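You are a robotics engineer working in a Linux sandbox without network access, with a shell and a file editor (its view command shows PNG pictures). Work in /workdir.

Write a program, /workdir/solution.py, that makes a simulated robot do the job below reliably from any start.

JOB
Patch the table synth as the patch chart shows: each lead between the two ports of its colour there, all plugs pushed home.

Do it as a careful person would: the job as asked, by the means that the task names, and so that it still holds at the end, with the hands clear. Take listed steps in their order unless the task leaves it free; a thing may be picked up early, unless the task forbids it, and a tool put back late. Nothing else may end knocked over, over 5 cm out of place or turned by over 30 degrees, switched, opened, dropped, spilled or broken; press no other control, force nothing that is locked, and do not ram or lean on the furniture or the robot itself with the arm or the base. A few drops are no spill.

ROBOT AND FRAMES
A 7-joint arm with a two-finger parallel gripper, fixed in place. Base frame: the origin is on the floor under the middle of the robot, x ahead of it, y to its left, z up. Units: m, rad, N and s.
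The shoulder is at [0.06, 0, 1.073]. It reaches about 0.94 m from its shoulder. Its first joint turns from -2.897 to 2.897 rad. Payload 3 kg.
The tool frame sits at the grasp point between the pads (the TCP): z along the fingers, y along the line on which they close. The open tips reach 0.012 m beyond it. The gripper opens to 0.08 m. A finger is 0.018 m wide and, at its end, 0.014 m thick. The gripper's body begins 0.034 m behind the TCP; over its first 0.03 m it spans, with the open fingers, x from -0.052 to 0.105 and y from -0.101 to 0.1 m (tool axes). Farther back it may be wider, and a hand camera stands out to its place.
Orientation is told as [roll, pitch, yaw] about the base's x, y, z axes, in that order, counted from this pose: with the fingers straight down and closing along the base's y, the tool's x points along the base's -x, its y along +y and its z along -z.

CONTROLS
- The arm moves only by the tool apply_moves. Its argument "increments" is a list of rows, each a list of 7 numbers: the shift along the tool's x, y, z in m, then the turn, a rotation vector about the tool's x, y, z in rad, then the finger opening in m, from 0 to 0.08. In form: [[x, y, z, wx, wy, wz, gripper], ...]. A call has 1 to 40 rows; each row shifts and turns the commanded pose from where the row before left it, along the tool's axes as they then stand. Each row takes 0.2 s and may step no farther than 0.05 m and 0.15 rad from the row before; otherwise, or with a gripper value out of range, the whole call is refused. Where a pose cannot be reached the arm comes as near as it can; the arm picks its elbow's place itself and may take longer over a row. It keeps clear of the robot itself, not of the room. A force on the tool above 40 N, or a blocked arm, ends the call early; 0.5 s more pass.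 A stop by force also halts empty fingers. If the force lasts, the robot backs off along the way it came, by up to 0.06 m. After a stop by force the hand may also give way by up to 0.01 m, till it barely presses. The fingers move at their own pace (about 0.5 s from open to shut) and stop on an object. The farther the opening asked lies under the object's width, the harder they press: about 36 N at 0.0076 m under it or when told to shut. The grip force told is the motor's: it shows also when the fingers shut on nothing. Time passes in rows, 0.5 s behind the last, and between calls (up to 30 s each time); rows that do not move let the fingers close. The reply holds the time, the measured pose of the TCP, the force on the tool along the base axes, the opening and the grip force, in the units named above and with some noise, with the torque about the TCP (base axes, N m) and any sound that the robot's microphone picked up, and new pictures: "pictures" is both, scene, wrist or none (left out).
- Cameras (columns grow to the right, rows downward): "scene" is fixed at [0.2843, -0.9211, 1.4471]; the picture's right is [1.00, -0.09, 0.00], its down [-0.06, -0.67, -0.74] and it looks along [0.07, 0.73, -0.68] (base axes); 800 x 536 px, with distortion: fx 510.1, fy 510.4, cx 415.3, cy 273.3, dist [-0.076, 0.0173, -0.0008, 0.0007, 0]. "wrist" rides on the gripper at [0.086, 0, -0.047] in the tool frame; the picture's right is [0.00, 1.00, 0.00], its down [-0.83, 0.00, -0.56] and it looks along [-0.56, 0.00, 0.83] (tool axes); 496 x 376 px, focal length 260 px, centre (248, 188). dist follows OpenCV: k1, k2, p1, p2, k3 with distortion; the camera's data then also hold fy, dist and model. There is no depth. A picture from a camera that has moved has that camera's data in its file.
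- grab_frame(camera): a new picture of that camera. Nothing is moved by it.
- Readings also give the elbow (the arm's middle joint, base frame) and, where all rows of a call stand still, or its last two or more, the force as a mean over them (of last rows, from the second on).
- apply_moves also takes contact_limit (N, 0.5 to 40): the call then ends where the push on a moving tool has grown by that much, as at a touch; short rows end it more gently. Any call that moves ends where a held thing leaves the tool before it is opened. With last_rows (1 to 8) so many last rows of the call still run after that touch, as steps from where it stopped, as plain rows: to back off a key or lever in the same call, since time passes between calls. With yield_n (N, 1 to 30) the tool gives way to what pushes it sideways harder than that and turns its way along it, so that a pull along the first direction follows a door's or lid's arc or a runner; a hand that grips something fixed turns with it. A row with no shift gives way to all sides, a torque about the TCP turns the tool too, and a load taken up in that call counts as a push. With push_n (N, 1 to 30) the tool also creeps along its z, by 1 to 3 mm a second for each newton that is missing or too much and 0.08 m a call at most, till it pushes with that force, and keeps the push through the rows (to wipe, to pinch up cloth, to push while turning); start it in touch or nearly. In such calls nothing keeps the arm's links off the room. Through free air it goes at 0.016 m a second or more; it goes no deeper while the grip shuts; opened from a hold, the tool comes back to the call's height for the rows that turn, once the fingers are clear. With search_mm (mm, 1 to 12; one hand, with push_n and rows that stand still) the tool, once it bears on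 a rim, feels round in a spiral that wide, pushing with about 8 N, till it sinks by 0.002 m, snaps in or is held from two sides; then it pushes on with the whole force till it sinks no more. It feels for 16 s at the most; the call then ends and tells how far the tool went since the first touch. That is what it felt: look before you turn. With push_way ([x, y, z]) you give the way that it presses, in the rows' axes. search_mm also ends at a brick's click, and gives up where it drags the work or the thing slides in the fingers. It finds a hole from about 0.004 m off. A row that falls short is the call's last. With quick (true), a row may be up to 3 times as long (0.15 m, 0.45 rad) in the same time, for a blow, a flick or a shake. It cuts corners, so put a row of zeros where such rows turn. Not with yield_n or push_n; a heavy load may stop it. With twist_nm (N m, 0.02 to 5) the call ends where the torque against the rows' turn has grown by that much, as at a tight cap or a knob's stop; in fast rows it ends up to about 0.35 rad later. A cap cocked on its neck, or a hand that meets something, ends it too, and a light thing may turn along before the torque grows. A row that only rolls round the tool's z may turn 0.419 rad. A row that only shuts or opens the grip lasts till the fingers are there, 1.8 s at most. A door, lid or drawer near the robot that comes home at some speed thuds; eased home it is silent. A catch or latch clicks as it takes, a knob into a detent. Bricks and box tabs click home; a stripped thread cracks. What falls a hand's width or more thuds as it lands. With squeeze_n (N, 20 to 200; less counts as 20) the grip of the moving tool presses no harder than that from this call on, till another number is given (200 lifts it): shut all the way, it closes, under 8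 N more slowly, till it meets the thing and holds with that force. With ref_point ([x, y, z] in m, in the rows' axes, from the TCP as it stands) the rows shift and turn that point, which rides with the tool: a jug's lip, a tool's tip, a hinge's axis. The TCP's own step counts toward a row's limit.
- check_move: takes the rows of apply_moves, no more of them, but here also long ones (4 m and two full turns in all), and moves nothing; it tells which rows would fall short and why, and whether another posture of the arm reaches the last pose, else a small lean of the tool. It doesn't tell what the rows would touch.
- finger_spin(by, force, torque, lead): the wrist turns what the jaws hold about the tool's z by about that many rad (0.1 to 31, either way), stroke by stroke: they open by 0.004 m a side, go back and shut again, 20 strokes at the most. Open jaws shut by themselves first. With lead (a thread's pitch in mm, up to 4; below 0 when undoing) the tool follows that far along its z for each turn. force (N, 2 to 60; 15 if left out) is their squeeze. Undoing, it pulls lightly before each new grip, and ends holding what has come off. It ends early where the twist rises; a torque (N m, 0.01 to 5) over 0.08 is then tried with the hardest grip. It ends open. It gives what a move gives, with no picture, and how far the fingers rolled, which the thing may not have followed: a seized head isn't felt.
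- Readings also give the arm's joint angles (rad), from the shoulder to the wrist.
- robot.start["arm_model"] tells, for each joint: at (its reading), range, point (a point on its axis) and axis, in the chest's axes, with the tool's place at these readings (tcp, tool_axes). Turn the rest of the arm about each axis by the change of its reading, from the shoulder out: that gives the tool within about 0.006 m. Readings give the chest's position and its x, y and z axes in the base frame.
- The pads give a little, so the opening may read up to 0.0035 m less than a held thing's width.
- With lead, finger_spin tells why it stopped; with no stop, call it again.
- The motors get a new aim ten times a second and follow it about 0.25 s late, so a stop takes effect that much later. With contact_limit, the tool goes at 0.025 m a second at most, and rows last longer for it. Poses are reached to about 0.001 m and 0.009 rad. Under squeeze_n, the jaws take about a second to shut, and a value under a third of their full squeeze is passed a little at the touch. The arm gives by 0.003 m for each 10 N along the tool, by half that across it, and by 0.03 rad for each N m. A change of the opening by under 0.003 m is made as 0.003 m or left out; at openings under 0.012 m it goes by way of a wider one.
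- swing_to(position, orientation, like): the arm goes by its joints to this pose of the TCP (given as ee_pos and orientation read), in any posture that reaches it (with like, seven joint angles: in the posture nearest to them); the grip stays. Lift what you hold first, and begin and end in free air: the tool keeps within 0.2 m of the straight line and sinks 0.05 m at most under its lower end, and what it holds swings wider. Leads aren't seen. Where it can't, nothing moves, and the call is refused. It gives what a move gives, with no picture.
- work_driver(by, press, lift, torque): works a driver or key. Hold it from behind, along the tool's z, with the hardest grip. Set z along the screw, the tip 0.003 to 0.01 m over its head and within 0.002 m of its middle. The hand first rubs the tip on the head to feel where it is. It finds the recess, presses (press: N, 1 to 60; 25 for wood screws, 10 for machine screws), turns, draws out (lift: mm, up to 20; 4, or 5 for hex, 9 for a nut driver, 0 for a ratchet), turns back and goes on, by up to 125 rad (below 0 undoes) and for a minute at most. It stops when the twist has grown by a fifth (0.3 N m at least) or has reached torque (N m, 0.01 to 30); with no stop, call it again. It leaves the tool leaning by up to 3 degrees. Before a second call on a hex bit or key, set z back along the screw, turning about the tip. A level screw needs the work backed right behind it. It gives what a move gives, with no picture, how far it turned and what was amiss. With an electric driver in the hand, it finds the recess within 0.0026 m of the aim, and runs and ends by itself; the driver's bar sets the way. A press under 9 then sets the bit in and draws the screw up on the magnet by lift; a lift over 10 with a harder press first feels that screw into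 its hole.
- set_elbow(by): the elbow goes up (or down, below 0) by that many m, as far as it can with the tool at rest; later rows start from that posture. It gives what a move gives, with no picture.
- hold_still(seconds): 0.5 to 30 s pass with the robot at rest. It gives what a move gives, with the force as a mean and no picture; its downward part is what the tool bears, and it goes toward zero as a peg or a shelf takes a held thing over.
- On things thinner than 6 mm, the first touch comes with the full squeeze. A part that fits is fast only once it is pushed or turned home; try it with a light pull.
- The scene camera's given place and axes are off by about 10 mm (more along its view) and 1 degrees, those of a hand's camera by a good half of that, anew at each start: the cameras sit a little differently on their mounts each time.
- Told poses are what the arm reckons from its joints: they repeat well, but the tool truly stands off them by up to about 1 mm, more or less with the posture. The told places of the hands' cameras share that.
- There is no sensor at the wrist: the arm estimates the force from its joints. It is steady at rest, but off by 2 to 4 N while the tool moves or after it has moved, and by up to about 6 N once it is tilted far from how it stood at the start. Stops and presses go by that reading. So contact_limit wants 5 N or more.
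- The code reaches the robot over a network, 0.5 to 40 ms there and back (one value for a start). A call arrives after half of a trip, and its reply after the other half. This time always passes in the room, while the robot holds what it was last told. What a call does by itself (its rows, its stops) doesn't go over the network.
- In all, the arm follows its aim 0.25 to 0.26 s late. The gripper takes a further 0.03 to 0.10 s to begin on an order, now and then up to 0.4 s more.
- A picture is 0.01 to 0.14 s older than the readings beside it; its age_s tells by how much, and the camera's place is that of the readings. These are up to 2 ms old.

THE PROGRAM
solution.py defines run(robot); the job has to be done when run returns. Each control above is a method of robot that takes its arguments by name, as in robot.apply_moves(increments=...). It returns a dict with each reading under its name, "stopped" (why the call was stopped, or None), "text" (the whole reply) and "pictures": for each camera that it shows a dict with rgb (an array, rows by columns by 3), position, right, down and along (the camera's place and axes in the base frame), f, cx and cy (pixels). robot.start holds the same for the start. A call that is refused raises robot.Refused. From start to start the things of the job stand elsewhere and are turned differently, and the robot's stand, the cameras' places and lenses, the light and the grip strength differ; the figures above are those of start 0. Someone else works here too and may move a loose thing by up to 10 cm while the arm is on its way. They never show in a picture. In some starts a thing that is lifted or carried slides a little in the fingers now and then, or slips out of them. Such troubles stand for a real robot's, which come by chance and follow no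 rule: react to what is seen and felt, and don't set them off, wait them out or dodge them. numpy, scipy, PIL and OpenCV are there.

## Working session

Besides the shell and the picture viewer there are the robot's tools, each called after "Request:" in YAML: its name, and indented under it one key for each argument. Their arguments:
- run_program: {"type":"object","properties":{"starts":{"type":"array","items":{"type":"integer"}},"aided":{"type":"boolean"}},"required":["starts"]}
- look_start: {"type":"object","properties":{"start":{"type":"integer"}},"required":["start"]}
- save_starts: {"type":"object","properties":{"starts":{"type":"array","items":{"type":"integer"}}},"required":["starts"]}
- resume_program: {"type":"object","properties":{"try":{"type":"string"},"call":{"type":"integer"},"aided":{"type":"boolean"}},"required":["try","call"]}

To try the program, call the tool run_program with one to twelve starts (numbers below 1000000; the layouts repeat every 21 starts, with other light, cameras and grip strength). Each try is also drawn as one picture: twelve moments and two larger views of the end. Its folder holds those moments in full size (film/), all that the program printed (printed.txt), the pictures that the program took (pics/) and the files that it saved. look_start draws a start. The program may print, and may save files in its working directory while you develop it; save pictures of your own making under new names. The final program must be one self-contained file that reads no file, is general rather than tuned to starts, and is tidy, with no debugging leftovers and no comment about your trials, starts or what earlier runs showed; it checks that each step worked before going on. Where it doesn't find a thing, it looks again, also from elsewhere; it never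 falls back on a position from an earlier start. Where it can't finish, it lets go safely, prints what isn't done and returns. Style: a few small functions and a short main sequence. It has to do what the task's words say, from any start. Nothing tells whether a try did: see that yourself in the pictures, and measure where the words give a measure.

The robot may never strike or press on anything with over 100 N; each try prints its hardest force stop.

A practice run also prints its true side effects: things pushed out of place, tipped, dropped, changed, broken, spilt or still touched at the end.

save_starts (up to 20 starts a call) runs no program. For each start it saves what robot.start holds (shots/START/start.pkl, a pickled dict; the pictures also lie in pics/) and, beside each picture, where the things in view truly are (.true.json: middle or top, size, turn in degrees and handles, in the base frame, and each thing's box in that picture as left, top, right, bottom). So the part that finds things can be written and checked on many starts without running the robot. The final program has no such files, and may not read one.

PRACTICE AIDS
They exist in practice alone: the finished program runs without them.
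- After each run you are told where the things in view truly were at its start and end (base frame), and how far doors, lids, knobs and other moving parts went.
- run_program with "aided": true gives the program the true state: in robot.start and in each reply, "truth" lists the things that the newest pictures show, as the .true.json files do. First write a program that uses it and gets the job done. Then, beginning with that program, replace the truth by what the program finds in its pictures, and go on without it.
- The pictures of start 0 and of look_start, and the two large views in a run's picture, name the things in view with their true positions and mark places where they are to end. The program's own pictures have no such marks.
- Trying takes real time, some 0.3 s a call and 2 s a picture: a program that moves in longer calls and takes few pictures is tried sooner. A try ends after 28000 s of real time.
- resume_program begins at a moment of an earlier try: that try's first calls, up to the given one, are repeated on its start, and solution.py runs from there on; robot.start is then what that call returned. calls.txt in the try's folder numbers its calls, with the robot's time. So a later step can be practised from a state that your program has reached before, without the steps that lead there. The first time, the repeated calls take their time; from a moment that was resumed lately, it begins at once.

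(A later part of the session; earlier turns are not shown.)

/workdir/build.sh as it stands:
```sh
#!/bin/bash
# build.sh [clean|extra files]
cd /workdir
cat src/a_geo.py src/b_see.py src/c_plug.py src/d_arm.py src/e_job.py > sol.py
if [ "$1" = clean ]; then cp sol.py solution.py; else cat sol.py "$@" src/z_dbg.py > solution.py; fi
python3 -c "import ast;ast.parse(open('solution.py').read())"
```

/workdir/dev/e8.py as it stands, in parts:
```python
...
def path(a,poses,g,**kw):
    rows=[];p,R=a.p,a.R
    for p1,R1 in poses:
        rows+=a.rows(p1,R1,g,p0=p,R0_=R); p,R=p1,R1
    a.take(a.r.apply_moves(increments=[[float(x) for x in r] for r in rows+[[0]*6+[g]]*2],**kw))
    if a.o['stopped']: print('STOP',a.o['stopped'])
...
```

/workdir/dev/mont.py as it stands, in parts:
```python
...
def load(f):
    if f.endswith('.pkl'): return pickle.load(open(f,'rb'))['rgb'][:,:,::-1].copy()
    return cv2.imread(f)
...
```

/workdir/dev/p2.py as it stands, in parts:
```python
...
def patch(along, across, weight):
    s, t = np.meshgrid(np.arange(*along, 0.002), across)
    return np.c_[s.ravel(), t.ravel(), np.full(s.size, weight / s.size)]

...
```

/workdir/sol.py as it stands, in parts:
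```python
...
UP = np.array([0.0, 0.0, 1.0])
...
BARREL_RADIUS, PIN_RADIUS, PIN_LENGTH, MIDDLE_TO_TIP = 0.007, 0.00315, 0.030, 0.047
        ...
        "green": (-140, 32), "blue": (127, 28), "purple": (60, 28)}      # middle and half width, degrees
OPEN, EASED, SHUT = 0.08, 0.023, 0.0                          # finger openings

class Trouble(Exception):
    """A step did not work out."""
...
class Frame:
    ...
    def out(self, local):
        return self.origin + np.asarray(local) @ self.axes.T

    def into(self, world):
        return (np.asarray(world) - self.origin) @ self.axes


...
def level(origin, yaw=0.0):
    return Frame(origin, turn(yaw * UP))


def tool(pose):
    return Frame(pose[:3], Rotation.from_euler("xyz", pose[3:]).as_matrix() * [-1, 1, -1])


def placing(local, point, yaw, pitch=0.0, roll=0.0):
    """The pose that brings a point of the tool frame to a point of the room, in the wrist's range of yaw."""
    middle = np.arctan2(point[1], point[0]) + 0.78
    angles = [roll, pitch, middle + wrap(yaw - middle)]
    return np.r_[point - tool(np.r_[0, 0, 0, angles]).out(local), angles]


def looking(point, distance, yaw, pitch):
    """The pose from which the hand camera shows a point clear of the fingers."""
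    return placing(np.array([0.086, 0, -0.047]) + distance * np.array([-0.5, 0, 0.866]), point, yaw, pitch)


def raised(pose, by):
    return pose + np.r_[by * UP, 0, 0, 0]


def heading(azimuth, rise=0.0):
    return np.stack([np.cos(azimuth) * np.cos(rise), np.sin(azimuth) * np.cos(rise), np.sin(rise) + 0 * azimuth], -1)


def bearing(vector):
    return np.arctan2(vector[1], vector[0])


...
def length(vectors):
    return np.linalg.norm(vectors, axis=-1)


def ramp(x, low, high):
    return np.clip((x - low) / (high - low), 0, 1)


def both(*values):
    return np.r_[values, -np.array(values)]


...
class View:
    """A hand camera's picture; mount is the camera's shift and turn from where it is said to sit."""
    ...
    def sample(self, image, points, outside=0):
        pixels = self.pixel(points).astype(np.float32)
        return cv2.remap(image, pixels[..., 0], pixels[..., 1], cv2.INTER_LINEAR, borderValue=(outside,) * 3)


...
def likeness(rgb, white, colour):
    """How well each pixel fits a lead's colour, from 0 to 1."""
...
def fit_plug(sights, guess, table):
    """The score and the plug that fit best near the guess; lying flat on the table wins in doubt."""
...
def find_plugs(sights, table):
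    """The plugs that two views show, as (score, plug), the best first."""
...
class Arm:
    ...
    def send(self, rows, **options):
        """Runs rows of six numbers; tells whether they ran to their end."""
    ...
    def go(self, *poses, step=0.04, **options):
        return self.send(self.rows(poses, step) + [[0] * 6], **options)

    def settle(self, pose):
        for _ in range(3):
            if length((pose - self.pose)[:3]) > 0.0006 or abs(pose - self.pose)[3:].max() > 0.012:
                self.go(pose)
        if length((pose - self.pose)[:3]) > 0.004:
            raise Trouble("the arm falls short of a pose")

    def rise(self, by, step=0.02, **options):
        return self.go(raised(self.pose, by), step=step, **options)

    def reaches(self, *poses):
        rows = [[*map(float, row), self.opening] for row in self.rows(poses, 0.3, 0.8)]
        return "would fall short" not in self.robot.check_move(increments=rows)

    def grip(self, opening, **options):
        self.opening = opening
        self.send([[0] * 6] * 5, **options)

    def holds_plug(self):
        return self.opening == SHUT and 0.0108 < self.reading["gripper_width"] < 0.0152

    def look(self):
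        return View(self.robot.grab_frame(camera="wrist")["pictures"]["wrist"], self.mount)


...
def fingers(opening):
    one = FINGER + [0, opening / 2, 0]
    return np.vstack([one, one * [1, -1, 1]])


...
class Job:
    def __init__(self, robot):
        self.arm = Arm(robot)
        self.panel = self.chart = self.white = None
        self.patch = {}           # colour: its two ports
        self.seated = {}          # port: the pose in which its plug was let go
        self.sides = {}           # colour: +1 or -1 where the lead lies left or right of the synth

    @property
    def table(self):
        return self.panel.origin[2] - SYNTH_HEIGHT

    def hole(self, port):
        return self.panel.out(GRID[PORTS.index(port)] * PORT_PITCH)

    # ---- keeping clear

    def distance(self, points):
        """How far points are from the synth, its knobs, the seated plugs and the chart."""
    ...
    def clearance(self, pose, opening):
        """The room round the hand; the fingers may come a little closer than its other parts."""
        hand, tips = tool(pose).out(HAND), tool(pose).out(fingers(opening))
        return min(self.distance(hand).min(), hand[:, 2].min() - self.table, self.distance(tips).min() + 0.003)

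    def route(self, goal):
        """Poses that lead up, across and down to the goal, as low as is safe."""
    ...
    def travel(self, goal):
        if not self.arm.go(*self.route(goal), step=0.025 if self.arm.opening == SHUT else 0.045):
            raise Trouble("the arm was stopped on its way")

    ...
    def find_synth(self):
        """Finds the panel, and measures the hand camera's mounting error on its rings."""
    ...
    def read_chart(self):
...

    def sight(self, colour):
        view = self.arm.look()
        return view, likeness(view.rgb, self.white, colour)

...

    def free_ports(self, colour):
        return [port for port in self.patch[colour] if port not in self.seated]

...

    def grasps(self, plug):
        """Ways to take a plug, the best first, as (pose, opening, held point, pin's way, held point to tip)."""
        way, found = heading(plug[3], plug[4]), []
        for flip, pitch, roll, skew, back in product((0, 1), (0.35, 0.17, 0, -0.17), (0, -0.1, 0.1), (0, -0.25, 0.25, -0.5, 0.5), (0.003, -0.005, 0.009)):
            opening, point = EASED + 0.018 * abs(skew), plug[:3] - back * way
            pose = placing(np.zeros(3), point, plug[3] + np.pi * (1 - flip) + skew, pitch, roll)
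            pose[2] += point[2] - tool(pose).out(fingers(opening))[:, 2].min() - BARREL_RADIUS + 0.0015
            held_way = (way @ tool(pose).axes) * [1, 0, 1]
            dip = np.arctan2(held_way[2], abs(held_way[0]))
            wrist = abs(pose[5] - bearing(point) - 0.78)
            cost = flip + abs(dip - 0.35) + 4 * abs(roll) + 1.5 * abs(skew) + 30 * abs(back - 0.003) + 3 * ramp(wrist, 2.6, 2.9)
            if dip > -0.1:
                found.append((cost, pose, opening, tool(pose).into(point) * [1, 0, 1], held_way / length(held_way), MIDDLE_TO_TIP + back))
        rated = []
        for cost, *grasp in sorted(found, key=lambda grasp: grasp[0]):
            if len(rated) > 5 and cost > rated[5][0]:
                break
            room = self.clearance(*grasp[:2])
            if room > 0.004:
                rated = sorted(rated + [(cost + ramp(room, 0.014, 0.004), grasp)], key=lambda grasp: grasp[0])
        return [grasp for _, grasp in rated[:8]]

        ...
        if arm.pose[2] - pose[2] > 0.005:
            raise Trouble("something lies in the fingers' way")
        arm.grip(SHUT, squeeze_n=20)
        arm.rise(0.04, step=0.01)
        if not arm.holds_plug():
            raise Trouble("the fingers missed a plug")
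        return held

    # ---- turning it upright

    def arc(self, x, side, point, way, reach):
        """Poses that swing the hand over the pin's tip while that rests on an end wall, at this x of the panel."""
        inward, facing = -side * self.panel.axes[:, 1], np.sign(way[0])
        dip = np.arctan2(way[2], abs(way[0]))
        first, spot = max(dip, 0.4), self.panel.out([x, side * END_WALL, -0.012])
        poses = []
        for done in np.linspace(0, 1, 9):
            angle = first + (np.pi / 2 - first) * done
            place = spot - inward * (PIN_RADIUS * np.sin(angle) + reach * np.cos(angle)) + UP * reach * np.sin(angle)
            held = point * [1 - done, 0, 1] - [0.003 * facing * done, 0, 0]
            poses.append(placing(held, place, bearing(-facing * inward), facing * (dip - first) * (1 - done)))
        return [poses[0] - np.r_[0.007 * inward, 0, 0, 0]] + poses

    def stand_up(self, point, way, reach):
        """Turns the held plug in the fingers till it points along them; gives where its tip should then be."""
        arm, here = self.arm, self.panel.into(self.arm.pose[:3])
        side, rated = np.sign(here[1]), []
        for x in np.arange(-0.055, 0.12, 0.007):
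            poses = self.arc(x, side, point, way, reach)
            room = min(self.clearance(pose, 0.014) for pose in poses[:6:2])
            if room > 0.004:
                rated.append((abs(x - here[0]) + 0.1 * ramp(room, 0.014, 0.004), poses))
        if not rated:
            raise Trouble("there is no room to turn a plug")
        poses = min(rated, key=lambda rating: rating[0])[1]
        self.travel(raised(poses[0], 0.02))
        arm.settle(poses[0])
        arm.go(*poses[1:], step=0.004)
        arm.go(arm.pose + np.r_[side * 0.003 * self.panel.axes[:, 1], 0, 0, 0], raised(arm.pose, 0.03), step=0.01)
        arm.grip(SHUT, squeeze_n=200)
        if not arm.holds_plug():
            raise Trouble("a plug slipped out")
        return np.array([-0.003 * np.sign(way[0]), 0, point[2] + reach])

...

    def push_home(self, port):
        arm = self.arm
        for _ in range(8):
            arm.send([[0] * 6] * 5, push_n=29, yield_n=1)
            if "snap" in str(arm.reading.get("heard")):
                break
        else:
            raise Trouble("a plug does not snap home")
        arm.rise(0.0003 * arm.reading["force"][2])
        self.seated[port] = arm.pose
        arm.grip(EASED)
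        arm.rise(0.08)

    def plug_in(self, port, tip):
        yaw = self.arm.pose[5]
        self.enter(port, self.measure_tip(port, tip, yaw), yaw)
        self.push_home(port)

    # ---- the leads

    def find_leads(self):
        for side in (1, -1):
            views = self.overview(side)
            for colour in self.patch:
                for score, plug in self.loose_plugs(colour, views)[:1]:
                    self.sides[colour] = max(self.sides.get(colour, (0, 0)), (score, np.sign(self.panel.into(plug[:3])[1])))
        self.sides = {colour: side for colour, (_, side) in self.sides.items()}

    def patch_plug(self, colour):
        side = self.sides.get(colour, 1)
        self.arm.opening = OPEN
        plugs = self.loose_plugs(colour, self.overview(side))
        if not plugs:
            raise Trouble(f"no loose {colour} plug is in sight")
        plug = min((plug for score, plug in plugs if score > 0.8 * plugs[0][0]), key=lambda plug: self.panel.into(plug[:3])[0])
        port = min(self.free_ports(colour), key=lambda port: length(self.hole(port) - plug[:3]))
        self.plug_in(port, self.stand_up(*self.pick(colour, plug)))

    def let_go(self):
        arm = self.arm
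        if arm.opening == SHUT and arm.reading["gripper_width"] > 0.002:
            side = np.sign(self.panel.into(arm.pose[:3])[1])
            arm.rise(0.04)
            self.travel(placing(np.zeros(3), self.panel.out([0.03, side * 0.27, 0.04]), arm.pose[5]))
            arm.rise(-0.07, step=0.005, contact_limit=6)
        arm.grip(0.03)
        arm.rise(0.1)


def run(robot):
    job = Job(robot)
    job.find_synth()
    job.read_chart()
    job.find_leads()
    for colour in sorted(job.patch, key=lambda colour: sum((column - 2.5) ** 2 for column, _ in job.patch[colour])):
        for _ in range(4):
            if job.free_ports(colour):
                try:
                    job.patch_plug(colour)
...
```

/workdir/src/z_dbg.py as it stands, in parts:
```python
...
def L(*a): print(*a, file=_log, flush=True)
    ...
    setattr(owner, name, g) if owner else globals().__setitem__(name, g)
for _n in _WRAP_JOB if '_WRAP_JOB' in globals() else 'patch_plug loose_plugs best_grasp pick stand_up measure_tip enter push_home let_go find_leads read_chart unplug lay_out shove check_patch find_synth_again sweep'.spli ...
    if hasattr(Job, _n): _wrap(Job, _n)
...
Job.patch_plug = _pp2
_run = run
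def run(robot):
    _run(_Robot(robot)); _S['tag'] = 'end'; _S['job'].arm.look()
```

View /workdir/runs/018_start1/film.png

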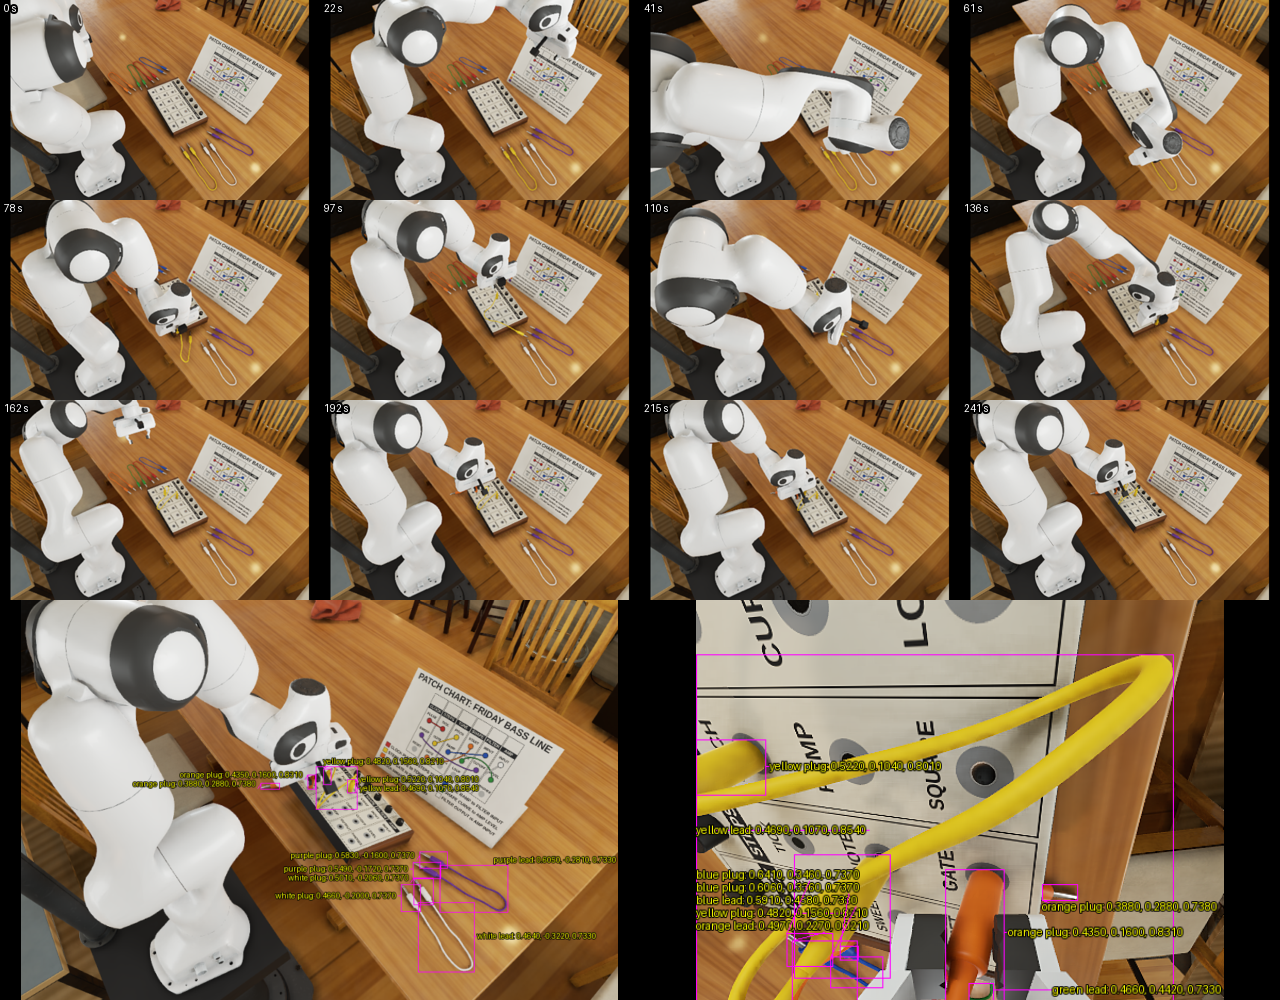

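```bash
cd /workdir; cp -r src src_v1; python3 - <<'E'
s=open('src/e_job.py').read()
def sub(a,b,new):
    global s
    i=s.index(a); j=s.index(b,i) if b else len(s)
    s=s[:i]+new+s[j:]
sub("        self.sides = {}","    @property",'''        self.loose = {}           # colour: its loose plugs as last seen
        self.lanes = None         # where on the table plugs lay at first, in the panel's frame
        self.missed = []          # poses in which a grasp failed

''')
sub("    def sight(self","    def free_ports",'''    def outward(self, side):
        return self.panel.yaw + side * np.pi / 2

    def survey(self, spot, yaw, distance=0.3):
        """Two views of a place on the table."""
        views = []
        for aside in (-0.06, 0.06):
            self.travel(looking(np.r_[spot[:2], self.table] + aside * heading(yaw + np.pi / 2), distance, yaw, 0.55))
            views.append(self.arm.look())
        return views

    def sights(self, colour, views):
        return [(view, likeness(view.rgb, self.white, colour)) for view in views]

    def loose_plugs(self, colour, views):
        seated = [self.hole(port) + 0.017 * UP for port in self.seated]
        found = [(score, plug) for score, plug in find_plugs(self.sights(colour, views), self.table)
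                 if self.distance(plug[:3]) > 0 and all(length(plug[:3] - place) > 0.02 for place in seated)]
        return [(score, plug) for score, plug in found[:len(self.free_ports(colour))] if score > 0.75 * found[0][0]]

    def find_leads(self, colours):
        """Looks at the table on both sides of the synth and notes where these leads' loose plugs lie."""
        self.arm.opening, found = OPEN, {colour: [] for colour in colours}
        for side in (1, -1):
            views = self.survey(self.panel.out([0.03, side * 0.26, 0]), self.outward(side), 0.36)
            for colour in colours:
                found[colour] = max(found[colour], self.loose_plugs(colour, views), key=lambda fits: sum(score - 0.4 for score, _ in fits))
        self.loose.update({colour: [plug for _, plug in found[colour]] for colour in colours})

''')
sub("    def grasps(self","    # ---- turning it upright",'''    def clutter(self, views):
        """A function that tells how much of any lead shows where the fingers would come down."""
        shown = [(view, np.max([likeness(view.rgb, self.white, colour) for colour in self.patch], 0)) for view in views]

        def under(pose, opening):
            tips = np.array(list(product(np.linspace(-0.009, 0.009, 7), both(*opening / 2 + np.linspace(0.001, 0.015, 7)), [0.005])))
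            return np.min([view.sample(like, tool(pose).out(tips)[None]) for view, like in shown], 0).mean()
        return under

    def grasps(self, plug, under):
        """Ways to take a plug, as (cost, pose, opening, held point, pin's way, held point to tip)."""
        way, found = heading(plug[3], plug[4]), []
        for flip, pitch, roll, skew, back in product((0, 1), (0.35, 0.17, 0, -0.17), (0, -0.1, 0.1), (0, -0.25, 0.25, -0.5, 0.5), (BACK, -0.003)):
            opening, point = EASED + 0.018 * abs(skew), plug[:3] - back * way
            pose = placing(np.zeros(3), point, plug[3] + np.pi * (1 - flip) + skew, pitch, roll)
            pose[2] += point[2] - tool(pose).out(fingers(opening))[:, 2].min() - BARREL_RADIUS + 0.0015
            held_way = (way @ tool(pose).axes) * [1, 0, 1]
            dip = np.arctan2(held_way[2], abs(held_way[0]))
            cost = flip + abs(dip - 0.35) + 4 * abs(roll) + 2.5 * abs(skew) + 60 * abs(back - BACK) + ramp(length(point[:2]), 0.4, 0.3)
            cost += 8 * under(pose, opening) + sum(2 * ramp(length(pose[:3] - other[:3]), 0.02, 0) for other in self.missed)
            if dip > -0.1:
                found.append((cost, pose, opening, tool(pose).into(point) * [1, 0, 1], held_way / length(held_way), MIDDLE_TO_TIP + back))
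        rated = []
        for cost, *grasp in sorted(found, key=lambda grasp: grasp[0]):
            if len(rated) > 7 and cost > rated[7][0]:
                break
            room = self.clearance(*grasp[:2])
            if room > 0.004:
                rated = sorted(rated + [(cost + ramp(room, 0.014, 0.004), *grasp)], key=lambda grasp: grasp[0])
        return rated[:8]

    def best_grasp(self, plugs, views):
        """The plug that is easiest to take, and the way to take it."""
        under = self.clutter(views)
        for plug, grasp in sorted(((plug, grasp) for plug in plugs for grasp in self.grasps(plug, under)), key=lambda choice: choice[1][0]):
            if self.arm.reaches(*self.route(grasp[1])):
                return plug, grasp[1:]
        raise Trouble("there is no room to take a plug")

    def locate(self, colour):
        """The lead's loose plugs and the views that show them: where they were last, else anywhere."""
        for again in (False, True):
            if again or not self.loose[colour]:
                self.find_leads([colour])
            for plug in self.loose[colour][:1]:
                self.arm.opening = OPEN
                views = self.survey(plug[:3], plug[3] + np.pi)
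                self.loose[colour] = [plug for _, plug in self.loose_plugs(colour, views)]
                if self.loose[colour]:
                    return self.loose[colour], views
        raise Trouble("no loose plug is in sight")

    def pick(self, colour):
        """Looks closely at a plug and takes it by its barrel; gives how it lies in the tool frame."""
        arm = self.arm
        plug, (pose, *_) = self.best_grasp(*self.locate(colour))
        arm.opening = 0.05
        self.travel(raised(pose, 0.13) + np.r_[tool(pose).axes[:2, 1] * 0.05, 0, 0, 0, 0])
        views = [arm.look()]
        arm.go(raised(pose, 0.08))
        views.append(arm.look())
        score, plug = fit_plug(self.sights(colour, views), plug, self.table)
        if score < 0.4:
            raise Trouble("a plug is no longer where it was")
        _, (pose, arm.opening, *held) = self.best_grasp([plug], views)
        if abs(pose - raised(arm.pose, -0.08)).max() > 0.2:
            self.travel(raised(pose, 0.08))
        arm.go(raised(pose, 0.08), raised(pose, 0.03))
        arm.settle(raised(pose, 0.03))
        arm.go(pose, step=0.005, contact_limit=7)
        self.missed.append(pose)
        if arm.pose[2] - pose[2] > 0.005:
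            raise Trouble("something lies in the fingers' way")
        arm.grip(SHUT, squeeze_n=20)
        arm.rise(0.04, step=0.01)
        if not arm.holds_plug():
            raise Trouble("the fingers missed a plug")
        self.missed.pop()
        return held

''')
s=s.replace("held = point * [1 - done, 0, 1] - [0.003 * facing * done, 0, 0]","held = point * [1 - done, 0, 1] - [CREEP * facing * done, 0, 0]")
s=s.replace("np.array([-0.003 * np.sign(way[0]), 0, point[2] + reach])","np.array([-CREEP * np.sign(way[0]), 0, point[2] + reach])")
sub("    def push_home(self","    def plug_in(self",'''    def push_home(self, port):
        """Pushes till the plug snaps in, swaying the hand where the pin wedges, and lets go."""
        arm, last = self.arm, np.inf
        sways = iter([(0.003, 0), (-0.006, 0), (0.003, 0.002), (0, -0.004), (0.0055, 0.002), (-0.011, 0)])
        while "snap" not in str(arm.reading.get("heard")):
            if arm.pose[2] > last - 0.0015 and arm.reading["force"][2] > 22:
                sway = next(sways, None)
                if sway is None:
                    raise Trouble("a plug does not snap home")
                arm.send([[sway[0] / 4, sway[1] / 4, 0, 0, 0, 0]] * 4 + [[0] * 6], push_n=15)
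            else:
                last = arm.pose[2]
                arm.send([[0] * 6] * 5, push_n=29, yield_n=1)
        arm.rise(0.0003 * arm.reading["force"][2])
        self.seated[port] = arm.pose
        arm.grip(EASED)
        arm.rise(0.08)

''')
sub("    # ---- the leads",None,'''    # ---- the leads

    def side_of(self, point):
        return np.sign(self.panel.into(point[:3])[1])

    def landing(self, colour, side):
        """For a lead on this side: a rating, the port to fill first and the freest place for its other plug."""
        port = max(self.patch[colour], key=lambda port: side * self.panel.into(self.hole(port))[1])
        others = np.array([plug[:3] - heading(plug[3]) * back for other, plugs in self.loose.items() if other != colour
                           for plug in plugs for back in np.arange(-0.05, 0.2, 0.01)] + [np.zeros(3)])
        lanes, rated = self.lanes[self.lanes[:, 1] * side > 0, 0], []
        for angle in self.outward(side) + np.linspace(-0.7, 0.7, 29):
            spot = np.r_[self.hole(port)[:2], self.table] + LAID_OUT * heading(angle)
            room = length(others[:, None] - spot - np.linspace(-0.02, 0.06, 5)[:, None] * heading(angle)).min()
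            x, radius = self.panel.into(spot)[0], length(spot[:2])
            rated.append((min(room, 0.07) - 0.1 * abs(x - lanes.mean()) - 0.3 * max(radius - 0.68, 0.42 - radius, 0)
                          - 2 * max(lanes.min() + 0.06 - x, x - lanes.max() - 0.01, 0), port, spot))
        return max(rated, key=lambda rating: rating[0])

    def lay_out(self, colour, port, spot, tip):
        """Lifts the lead till it hangs, lets its other plug down and draws that to the spot, tail toward the port."""
        way = heading(bearing(spot - self.hole(port)))
        foot, yaw = spot + 0.04 * way, self.arm.pose[5]
        self.travel(placing(np.zeros(3), foot + 0.48 * UP, yaw))
        dbg_look(self)
        self.arm.go(*(placing(np.zeros(3), foot + 0.37 * (UP * np.cos(angle) - way * np.sin(angle)), yaw) for angle in np.linspace(0.1, 1.0, 6)),
                    placing(tip, self.hole(port) + 0.06 * UP, yaw), step=0.02)
        self.loose[colour] = [np.r_[spot, bearing(way), 0]]

    def next_lead(self, colours):
        """The lead whose second plug would find the most room."""
        def room(colour):
            if len(self.free_ports(colour)) == 1:
                return 1
            return self.landing(colour, self.side_of(self.loose[colour][0]))[0] if self.loose[colour] else -1
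        return max(colours, key=room)

    def patch_plug(self, colour):
        tip = self.stand_up(*self.pick(colour))
        port = self.free_ports(colour)[0]
        if len(self.free_ports(colour)) == 2:
            _, port, spot = self.landing(colour, self.side_of(self.arm.pose))
            self.lay_out(colour, port, spot, tip)
        self.plug_in(port, tip)
        if not self.free_ports(colour):
            self.loose[colour] = []

    def let_go(self, colour):
        """Lays down what the fingers hold, on a free part of the table."""
        arm = self.arm
        if arm.opening == SHUT and arm.reading["gripper_width"] > 0.002:
            _, port, spot = self.landing(colour, self.side_of((self.loose[colour] or [arm.pose])[0]))
            spot += 0.15 * (self.hole(port) - spot) * [1, 1, 0]
            arm.rise(0.04)
            self.travel(placing(np.zeros(3), spot + 0.075 * UP, arm.pose[5]))
            arm.rise(-0.06, step=0.005, contact_limit=6)
            self.loose[colour] = [np.r_[spot, arm.pose[5] + np.pi, 0]]
        arm.grip(0.03)
        arm.rise(0.1)


def run(robot):
    job = Job(robot)
    job.find_synth()
    job.read_chart()
    job.find_leads(job.patch)
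    job.lanes = job.panel.into([plug[:3] for plugs in job.loose.values() for plug in plugs])
    failures = dict.fromkeys(job.patch, 0)
    while colours := [colour for colour in job.patch if job.free_ports(colour) and failures[colour] < 2]:
        colour = job.next_lead(colours)
        try:
            job.patch_plug(colour)
        except Trouble as trouble:
            print(f"{colour}: {trouble}")
            failures[colour] += 1
            job.let_go(colour)
    job.travel(looking(job.panel.origin, 0.35, job.panel.yaw, 0.4))
    print("not done:", {colour: job.free_ports(colour) for colour in job.patch if job.free_ports(colour)})
''')
open('src/e_job.py','w').write(s)
g=open('src/a_geo.py').read()
g=g.replace('OPEN, EASED, SHUT =','''BACK, CREEP = 0.006, 0.006                                    # grasp behind the barrel's middle; its creep when turned
LAID_OUT = 0.30                                               # from a lead's first port to where its other plug is laid
OPEN, EASED, SHUT =''')
open('src/a_geo.py','w').write(g)
d=open('src/z_dbg.py').read()
d=d.replace("'patch_plug loose_plugs best_grasp pick stand_up measure_tip enter push_home let_go find_leads read_chart unplug lay_out shove check_patch find_synth_again sweep'","'patch_plug loose_plugs best_grasp pick stand_up measure_tip enter push_home let_go find_leads read_chart lay_out tow check_patch locate'")
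d=d.replace("_run = run\n",'''def dbg_look(job):
    job.arm.look()
def print(*a, **k):
    import builtins
    if 'file' not in k: builtins.print(*a, file=_log, flush=True); _S['sum'].append(' '.join(map(str, a)))
    else: builtins.print(*a, **k)
_run = run
''')
d=d.replace("_S['job'].arm.look()","_S['job'].arm.look(); open('summary.txt', 'w').write('\\n'.join(_S['sum']) + '\\n')")
open('src/z_dbg.py','w').write(d)
E
cat > dev/e12.py <<'E'

_pick = Job.pick
def _pick2(s, colour):
    global BACK
    s.count = getattr(s, 'count', -1) + 1
    BACK = (0.003, 0.007, 0.011)[s.count % 3]; L('BACK', BACK)
    return _pick(s, colour)
Job.pick = _pick2
_next = Job.next_lead
def _next2(s, colours):
    if len(s.seated) >= 8 or getattr(s, 'count', 0) > 8: colours.clear(); raise SystemExit
    return _next(s, colours)
Job.next_lead = _next2
_run0 = run
def run(robot):
    try: _run0(robot)
    except SystemExit:
        job = _S['job']; job.travel(looking(job.panel.origin, 0.35, job.panel.yaw, 0.4))
E
./build.sh dev/e12.py; python3 - <<'E'
import sys,glob,pickle,time; sys.path.insert(0,'/workdir')
import os; os.chdir('/workdir')
from sol import *
class R:
    start=pickle.load(open('shots/0/start.pkl','rb'))
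    def check_move(s,**k): return {}
j=Job(R())
ps=[pickle.load(open(f,'rb')) for f in sorted(glob.glob('runs/016_start0/*find_leads.pkl'))]
p=ps[-1]; j.panel=level(*p['panel']); j.chart=Frame(*p['chart']); j.white=p['white']
j.patch={'red':[(0,0),(1,0)],'yellow':[(1,1),(2,0)],'orange':[(1,2),(3,0)],'purple':[(0,1),(4,1)],'blue':[(2,1),(4,0)],'green':[(3,1),(5,1)],'white':[(4,2),(5,0)]}
V=[View(p,p['mount']) for p in ps]; it=iter([V[:2],V[2:]])
j.survey=lambda *a: next(it)
t=time.time(); j.find_leads(j.patch); print(time.time()-t)
j.lanes = j.panel.into([plug[:3] for plugs in j.loose.values() for plug in plugs])
np.set_printoptions(precision=3,suppress=True,linewidth=200)
for c in j.patch:
    sd=j.side_of(j.loose[c][0]); r=j.landing(c,sd); t=time.time()
    under=j.clutter(V[:2] if sd>0 else V[2:]); g=[j.grasps(p,under)[:1] for p in j.loose[c]]
    print(c,[j.panel.into(p[:3])[:2] for p in j.loose[c]],round(r[0],3),r[1],j.panel.into(r[2])[:2],[(round(x[0][0],2),x[0][1][3:]) for x in g if x],round(time.time()-t,1))
E
```

```text
15.145832061767578
red [array([0.085, 0.241]), array([0.049, 0.238])] 0.042 (0, 0) [0.093 0.417] [(np.float64(0.03), array([0.   , 0.35 , 1.749])), (np.float64(0.07), array([0.   , 0.35 , 1.757]))] 0.3
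yellow [array([-0.133, -0.266]), array([-0.097, -0.271])] 0.027 (2, 0) [ 0.033 -0.276] [(np.float64(0.12), array([ 0.   ,  0.35 , -1.703])), (np.float64(0.01), array([ 0.   ,  0.35 , -1.718]))] 0.3
orange [array([-0.1 ,  0.32]), array([-0.064,  0.32 ])] 0.013 (1, 2) [0.109 0.328] [(np.float64(0.74), array([0.   , 0.35 , 1.691])), (np.float64(0.39), array([0.   , 0.35 , 1.675]))] 0.3
purple [array([ 0.099, -0.239]), array([ 0.065, -0.25 ])] 0.038 (4, 1) [ 0.06  -0.366] [(np.float64(0.12), array([ 0.   ,  0.35 , -1.209])), (np.float64(0.49), array([ 0.   ,  0.35 , -1.199]))] 0.3
blue [array([0.202, 0.288]), array([0.167, 0.285])] 0.057 (2, 1) [0.169 0.272] [(np.float64(0.02), array([0.  , 0.35, 1.71])), (np.float64(0.17), array([0.   , 0.35 , 1.732]))] 0.3
green [array([0.018, 0.321]), array([-0.02 ,  0.321])] 0.035 (3, 1) [-0.015  0.276] [(np.float64(0.36), array([0.   , 0.35 , 1.445])), (np.float64(0.0), array([0.  , 0.35, 1.49]))] 0.3
white [array([-0.003, -0.239]), array([-0.039, -0.231])] 0.051 (5, 0) [-0.041 -0.407] [(np.float64(0.01), array([ 0.   ,  0.35 , -1.701])), (np.float64(0.32), array([ 0.   ,  0.35 , -1.706]))] 0.3
```

```bash
cd /workdir; python3 - <<'E'
s=open('src/e_job.py').read()
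s=s.replace("""                          - 2 * max(lanes.min() + 0.06 - x, x - lanes.max() - 0.01, 0), port, spot))""","""                          - 2 * max(lanes.min() + 0.06 - x, x - lanes.max() - 0.01, 0)
                          - 0.5 * max(0.11 - self.distance(spot + 0.04 * UP), 0), port, spot))""")
open('src/e_job.py','w').write(s)
E
./build.sh dev/e12.py
```

```text
(no output)
```

Request:
run_program:
  starts: [0,5,9,14]
  aided: true

```text
start 0: the program ran to its end; ended at 560 s after 328 calls; force stops 1, the hardest at 40 N; side effects: none; picture: runs/019_start0/film.png
truly, at the start (base frame, m): red lead middle [0.458, 0.152, 0.733]; red plug middle [0.461, 0.03, 0.737], turned 19.0 degrees; red plug middle [0.497, 0.036, 0.737], turned 24.0 degrees; yellow lead middle [0.321, -0.586, 0.733]; yellow plug middle [0.312, -0.464, 0.737], turned 168.0 degrees; yellow plug middle [0.348, -0.466, 0.737], turned 45.0 degrees; orange lead middle [0.313, 0.221, 0.733]; orange plug middle [0.305, 0.098, 0.737], turned 174.0 degrees; orange plug middle [0.341, 0.101, 0.737], turned 150.0 degrees; purple lead middle [0.566, -0.544, 0.733]; purple plug middle [0.506, -0.437, 0.737], turned -167.0 degrees; purple plug middle [0.539, -0.424, 0.737], turned 70.0 degrees; blue lead middle [0.575, 0.206, 0.733]; blue plug middle [0.575, 0.083, 0.737], turned 25.0 degrees; blue plug middle [0.61, 0.088, 0.737], turned 175.0 degrees; green lead middle [0.414, 0.228, 0.735]
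truly, at the end (base frame, m): red lead middle [0.495, -0.058, 0.813]; red plug middle [0.466, -0.079, 0.781], turned -78.0 degrees; red plug middle [0.469, -0.126, 0.781], turned 13.0 degrees; yellow lead middle [0.321, -0.586, 0.733]; yellow plug middle [0.312, -0.464, 0.737], turned 168.0 degrees; yellow plug middle [0.348, -0.466, 0.737], turned 45.0 degrees; orange lead middle [0.436, -0.134, 0.813]; orange plug middle [0.476, -0.222, 0.781], turned 159.0 degrees; orange plug middle [0.374, -0.133, 0.783], turned -94.0 degrees; purple lead middle [0.567, -0.543, 0.733]; purple plug middle [0.495, -0.442, 0.737], turned 160.0 degrees; purple plug middle [0.524, -0.431, 0.737], turned -179.0 degrees; blue lead middle [0.575, 0.206, 0.733]; blue plug middle [0.575, 0.083, 0.737], turned 25.0 degrees; blue plug middle [0.61, 0.088, 0.737], turned 175.0 degrees; green lead middle [0.466, -0.242, 0.806]

start 5: the program ran to its end; ended at 624 s after 383 calls; force stops 63, the hardest at 68 N; side effects: none; picture: runs/019_start5/film.png
truly, at the start (base frame, m): red lead middle [0.051, 0.727, 0.734]; red plug middle [0.111, 0.621, 0.737], turned 162.0 degrees; red plug middle [0.135, 0.639, 0.737], turned -86.0 degrees; yellow lead middle [0.483, 0.042, 0.733]; yellow plug middle [0.386, 0.118, 0.737], turned -145.0 degrees; yellow plug middle [0.413, 0.143, 0.737], turned 92.0 degrees; orange lead middle [-0.035, 0.592, 0.734]; orange plug middle [0.019, 0.481, 0.737], turned 35.0 degrees; orange plug middle [0.048, 0.502, 0.737], turned 36.0 degrees; purple lead middle [0.62, 0.194, 0.734]; purple plug middle [0.54, 0.291, 0.737], turned -145.0 degrees; purple plug middle [0.57, 0.302, 0.737], turned -147.0 degrees; blue lead middle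 [0.087, 0.734, 0.734]; blue plug middle [0.19, 0.667, 0.737], turned -117.0 degrees; blue plug middle [0.204, 0.7, 0.737], turned -114.0 degrees; green lead middle [-0.025, 0.634, 0.734]
truly, at the end (base frame, m): red lead middle [0.051, 0.727, 0.734]; red plug middle [0.109, 0.619, 0.737], turned 140.0 degrees; red plug middle [0.136, 0.638, 0.737], turned -2.0 degrees; yellow lead middle [0.369, 0.165, 0.733]; yellow plug middle [0.456, 0.209, 0.742], turned -90.0 degrees; yellow plug middle [0.486, 0.204, 0.737], turned 122.0 degrees; orange lead middle [-0.035, 0.592, 0.734]; orange plug middle [0.019, 0.481, 0.737], turned 35.0 degrees; orange plug middle [0.048, 0.502, 0.737], turned 36.0 degrees; purple lead middle [0.285, 0.356, 0.813]; purple plug middle [0.218, 0.457, 0.781], turned -14.0 degrees; purple plug middle [0.369, 0.339, 0.781], turned -48.0 degrees; blue lead middle [0.087, 0.734, 0.734]; blue plug middle [0.19, 0.668, 0.737], turned -117.0 degrees; blue plug middle [0.204, 0.7, 0.737], turned -114.0 degrees; green lead middle [-0.025, 0.634, 0.734]

start 9: the program ran to its end; ended at 592 s after 346 calls; force stops 0; side effects: none; picture: runs/019_start9/film.png
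truly, at the start (base frame, m): red lead middle [0.589, 0.48, 0.733]; red plug middle [0.569, 0.359, 0.737], turned 15.0 degrees; red plug middle [0.605, 0.358, 0.737], turned 13.0 degrees; yellow lead middle [0.385, -0.255, 0.733]; yellow plug middle [0.409, -0.134, 0.737], turned -1.0 degrees; yellow plug middle [0.443, -0.146, 0.737], turned -8.0 degrees; orange lead middle [0.422, 0.48, 0.733]; orange plug middle [0.418, 0.358, 0.737], turned 176.0 degrees; orange plug middle [0.454, 0.362, 0.737], turned 152.0 degrees; purple lead middle [0.635, -0.222, 0.733]; purple plug middle [0.616, -0.101, 0.737], turned 173.0 degrees; purple plug middle [0.652, -0.101, 0.737], turned 50.0 degrees; blue lead middle [0.666, 0.503, 0.733]; blue plug middle [0.659, 0.38, 0.737], turned 22.0 degrees; blue plug middle [0.695, 0.383, 0.737], turned 172.0 degrees; green lead middle [0.53, 0.526, 0.733]
truly, at the end (base frame, m): red lead middle [0.589, 0.48, 0.733]; red plug middle [0.569, 0.359, 0.737], turned 15.0 degrees; red plug middle [0.605, 0.358, 0.737], turned 13.0 degrees; yellow lead middle [0.593, 0.014, 0.801]; yellow plug middle [0.589, 0.145, 0.781], turned -51.0 degrees; yellow plug middle [0.592, -0.06, 0.737], turned 55.0 degrees; orange lead middle [0.557, 0.285, 0.781]; orange plug middle [0.492, 0.421, 0.737], turned 33.0 degrees; orange plug middle [0.498, 0.201, 0.781], turned -105.0 degrees; purple lead middle [0.502, 0.125, 0.833]; purple plug middle [0.549, 0.244, 0.781], turned -69.0 degrees; purple plug middle [0.534, 0.053, 0.781], turned -87.0 degrees; blue lead middle [0.666, 0.503, 0.733]; blue plug middle [0.659, 0.38, 0.737], turned 22.0 degrees; blue plug middle [0.695, 0.383, 0.737], turned 172.0 degrees; green lead middle [0.592, 0.058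, 0.819]

start 14: the program ran to its end; ended at 513 s after 336 calls; force stops 0; side effects: none; picture: runs/019_start14/film.png
truly, at the start (base frame, m): red lead middle [0.479, 0.152, 0.733]; red plug middle [0.458, 0.032, 0.737], turned 15.0 degrees; red plug middle [0.494, 0.03, 0.737], turned 13.0 degrees; yellow lead middle [0.376, -0.62, 0.733]; yellow plug middle [0.333, -0.505, 0.737], turned -179.0 degrees; yellow plug middle [0.368, -0.497, 0.737], turned 55.0 degrees; orange lead middle [0.282, 0.151, 0.733]; orange plug middle [0.302, 0.03, 0.737], turned -164.0 degrees; orange plug middle [0.337, 0.042, 0.737], turned -165.0 degrees; purple lead middle [0.54, -0.561, 0.736]; purple plug middle [0.533, -0.438, 0.737], turned -175.0 degrees; purple plug middle [0.571, -0.447, 0.737], turned 162.0 degrees; blue lead middle [0.565, 0.134, 0.733]; blue plug middle [0.534, 0.015, 0.737], turned 10.0 degrees; blue plug middle [0.569, 0.011, 0.737], turned 160.0 degrees; green lead middle [0.422, 0.134, 0.733]
truly, at the end (base frame, m): red lead middle [0.521, -0.077, 0.819]; red plug middle [0.474, -0.087, 0.782], turned -94.0 degrees; red plug middle [0.476, -0.135, 0.781], turned 13.0 degrees; yellow lead middle [0.376, -0.62, 0.733]; yellow plug middle [0.333, -0.505, 0.737], turned -179.0 degrees; yellow plug middle [0.368, -0.497, 0.737], turned 59.0 degrees; orange lead middle [0.282, 0.151, 0.733]; orange plug middle [0.302, 0.03, 0.737], turned -165.0 degrees; orange plug middle [0.337, 0.042, 0.737], turned -165.0 degrees; purple lead middle [0.418, -0.372, 0.771]; purple plug middle [0.433, -0.281, 0.781], turned 103.0 degrees; purple plug middle [0.523, -0.496, 0.737], turned 36.0 degrees; blue lead middle [0.477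, -0.179, 0.833]; blue plug middle [0.43, -0.185, 0.781], turned -79.0 degrees; blue plug middle [0.481, -0.279, 0.781], turned -61.0 degrees; green lead middle [0.488, -0.271, 0.814]
```

```bash
cd /workdir; cat > dev/brief.py <<'E'
import sys,re
for d in sys.argv[1:]:
    print('==',d); out=''
    for l in open(d+'/log.txt'):
        l=l.rstrip()
        if l.startswith('> patch_plug'):
            print(out); m=re.match(r'> patch_plug \[(\w+).*call (\d+) t (\S+)',l); out=f'{m[1]} c{m[2]} t{float(m[3]):.0f}:'; push=0; seen=False
        elif l.startswith('BACK'): out+=' B'+l[5:]
        elif l.startswith('< best_grasp'):
            v=[float(x) for x in re.findall(r'-?\d+\.\d*',l)]
            out+=f' g(r{v[8]:.1f} p{v[9]:.2f} w{v[15]:.1f} L{v[18]*1000:.0f})' if '_g' in out[-2:] else ''
            out=out.replace('_g','') if 'g(' in out[-30:] else out+'_g'
        elif 'truth in hand' in l and not seen and 'MT' in out: seen=True; out+=' '+re.sub(r'\s+',' ',l[l.index('['):])
        elif l.startswith('> measure_tip'): out+=' MT'+l[15:21]
        elif l.startswith('> tow'): out+=' TOW'
        elif l.startswith('> find_leads') and out: out+=' SEARCH'
        elif l.startswith('  pic') and 'pick' in l and ' pic' not in out: out+=' pic'+l[6:9]
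        elif 'push_n' in l: out+=('s' if "'push_n': 15" in l else 'P')+(' snap' if 'snap' in l else '')
        elif l.startswith('> push_home'): out+=' '
        elif l.startswith('! ') and not l.startswith('! patch_plug'): out+=' !'+l[2:60] if '!' not in out else ''
        elif l.startswith('  short'): out+='~'
        elif 'thud' in l: out+=' THUD'
        elif 'above 40' in l or 'blocked' in l or 'left the' in l: out+=' STOP'
        elif l.startswith('not done') or l.startswith('Not') or l.startswith('All'): out+='\n'+l
    print(out)
E
python3 dev/brief.py runs/019_start* | cut -c1-230
```

```text
== runs/019_start0

blue c21 t46: B0.003 SEARCH !locate: no loose plug is in sight
red c39 t83: B0.007_g pic021_g MT[0, 0] [-0.0053 -0.0002 0.0272] 2 PP snap
red c76 t141: B0.011_g pic028_g MT[1, 0] [-0.0045 -0.0002 0.0296] 1 PP snap
green c111 t199: B0.003_g pic034_g MT[3, 1] P snap
green c148 t255: B0.007_g pic041_g MT[5, 1] PsPP snap
orange c181 t314: B0.011_g pic047_g MT[1, 2] PP snap
orange c216 t374: B0.003_g pic054_g MT[3, 0] [-0.0069 0.0002 0.025 ] 1 PP snap
white c250 t431: B0.007_g pic060_g MT[5, 0] PP snap
white c289 t496: B0.011_g pic067_g MT[4, 2] PP snap
== runs/019_start14

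green c21 t45: B0.003_g pic013_g MT[3, 1] PP snap
green c58 t112: B0.007_g pic020_g MT[5, 1] PP snap
red c94 t172: B0.011_g pic026_g MT[0, 0] [-0.0036 -0.0004 0.0294] 1 PP snap
red c128 t229: B0.003_g pic033_g MT[1, 0] [-0.0071 0. 0.0242] 2 PP snap
blue c160 t283: B0.007_g pic039_g !pick: something lies in the fingers' way
blue c174 t300: B0.011_g pic043_g MT[2, 1] PPP snap
blue c215 t363: B0.003_g pic050_g MT[4, 0] [-0.0068 0.0005 0.0243] 1 PP snap
orange c253 t424: B0.007~~~~~~~~~~~~~~~~ !best_grasp: there is no room to take a plug
orange c275 t436: B0.011~~~~~~~~~~~~~~~~ !best_grasp: there is no room to take a plug
purple c297 t447: B0.003_g pic060_g MT[4, 1] [-0.0065 -0.0001 0.0247] 2 PPP snap
== runs/019_start5

white c21 t44: B0.003_g pic013_g MT[5, 0] PPPPPsPsPsPsPsPsP !push_home: a plug does not snap home
white c74 t136: B0.007_g pic020_g MT[5, 0] PP snap
white c114 t200: B0.011_g pic027_g !pick: something lies in the fingers' way
purple c129 t227: B0.003_g pic031_g MT[4, 1] [-0.006 0.0003 0.0231] 1 PP snap
purple c164 t282: B0.007_g pic038_g MT[0, 1] [-0.006 0.0003 0.0277] 1 P snap
red c196 t338: B0.011_g pic044_g !pick: something lies in the fingers' way
red c210 t358: B0.003_g pic048_g !pick: something lies in the fingers' way
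yellow c226 t376: B0.007_g pic052_g MT[2, 0] [-0.0125 0. 0.0043] 111 PPPPPPPPPPPPPPPPPPPsPsPPPPPPPPPPPPPPPPPPPPPPPPPPPPPsPPPPPPPPPPPPPsPPPPPPPPsPsP !push_home: a plug does not snap home
yellow c343 t561: B0.011_g pic059_g !stand_up: there is no room to turn a plug
green c363 t595: B0.003_g pic063_g !pick: something lies in the fingers' way
== runs/019_start9

white c21 t44: B0.003_g pic013_g MT[5, 0] P snap
white c55 t104: B0.007_g pic020_g MT[4, 2] PPP snap
yellow c91 t163: B0.011_g pic026_g MT[2, 0] !measure_tip: the arm falls short of a pose
yellow c122 t218: B0.003_g pic031_g MT[2, 0] [-0.0077 -0.0002 0.0267] 1 PPP snap
yellow c156 t278: B0.007 !best_grasp: there is no room to take a plug
purple c162 t291: B0.011_g pic040_g MT[4, 1] [-0.0039 -0.0004 0.028 ] 4 PP snap
purple c199 t353: B0.003_g pic047_g MT[0, 1] [-0.0067 -0.0005 0.026 ] 1 PP snap
green c232 t408: B0.007_g pic053_g MT[3, 1] PP snap
green c275 t475: B0.011_g pic060_g MT[5, 1] PPP snap
orange c309 t533: B0.003_g pic066_g MT[1, 2] [-0.0064 0.0004 0.0253] 2 P snap
```

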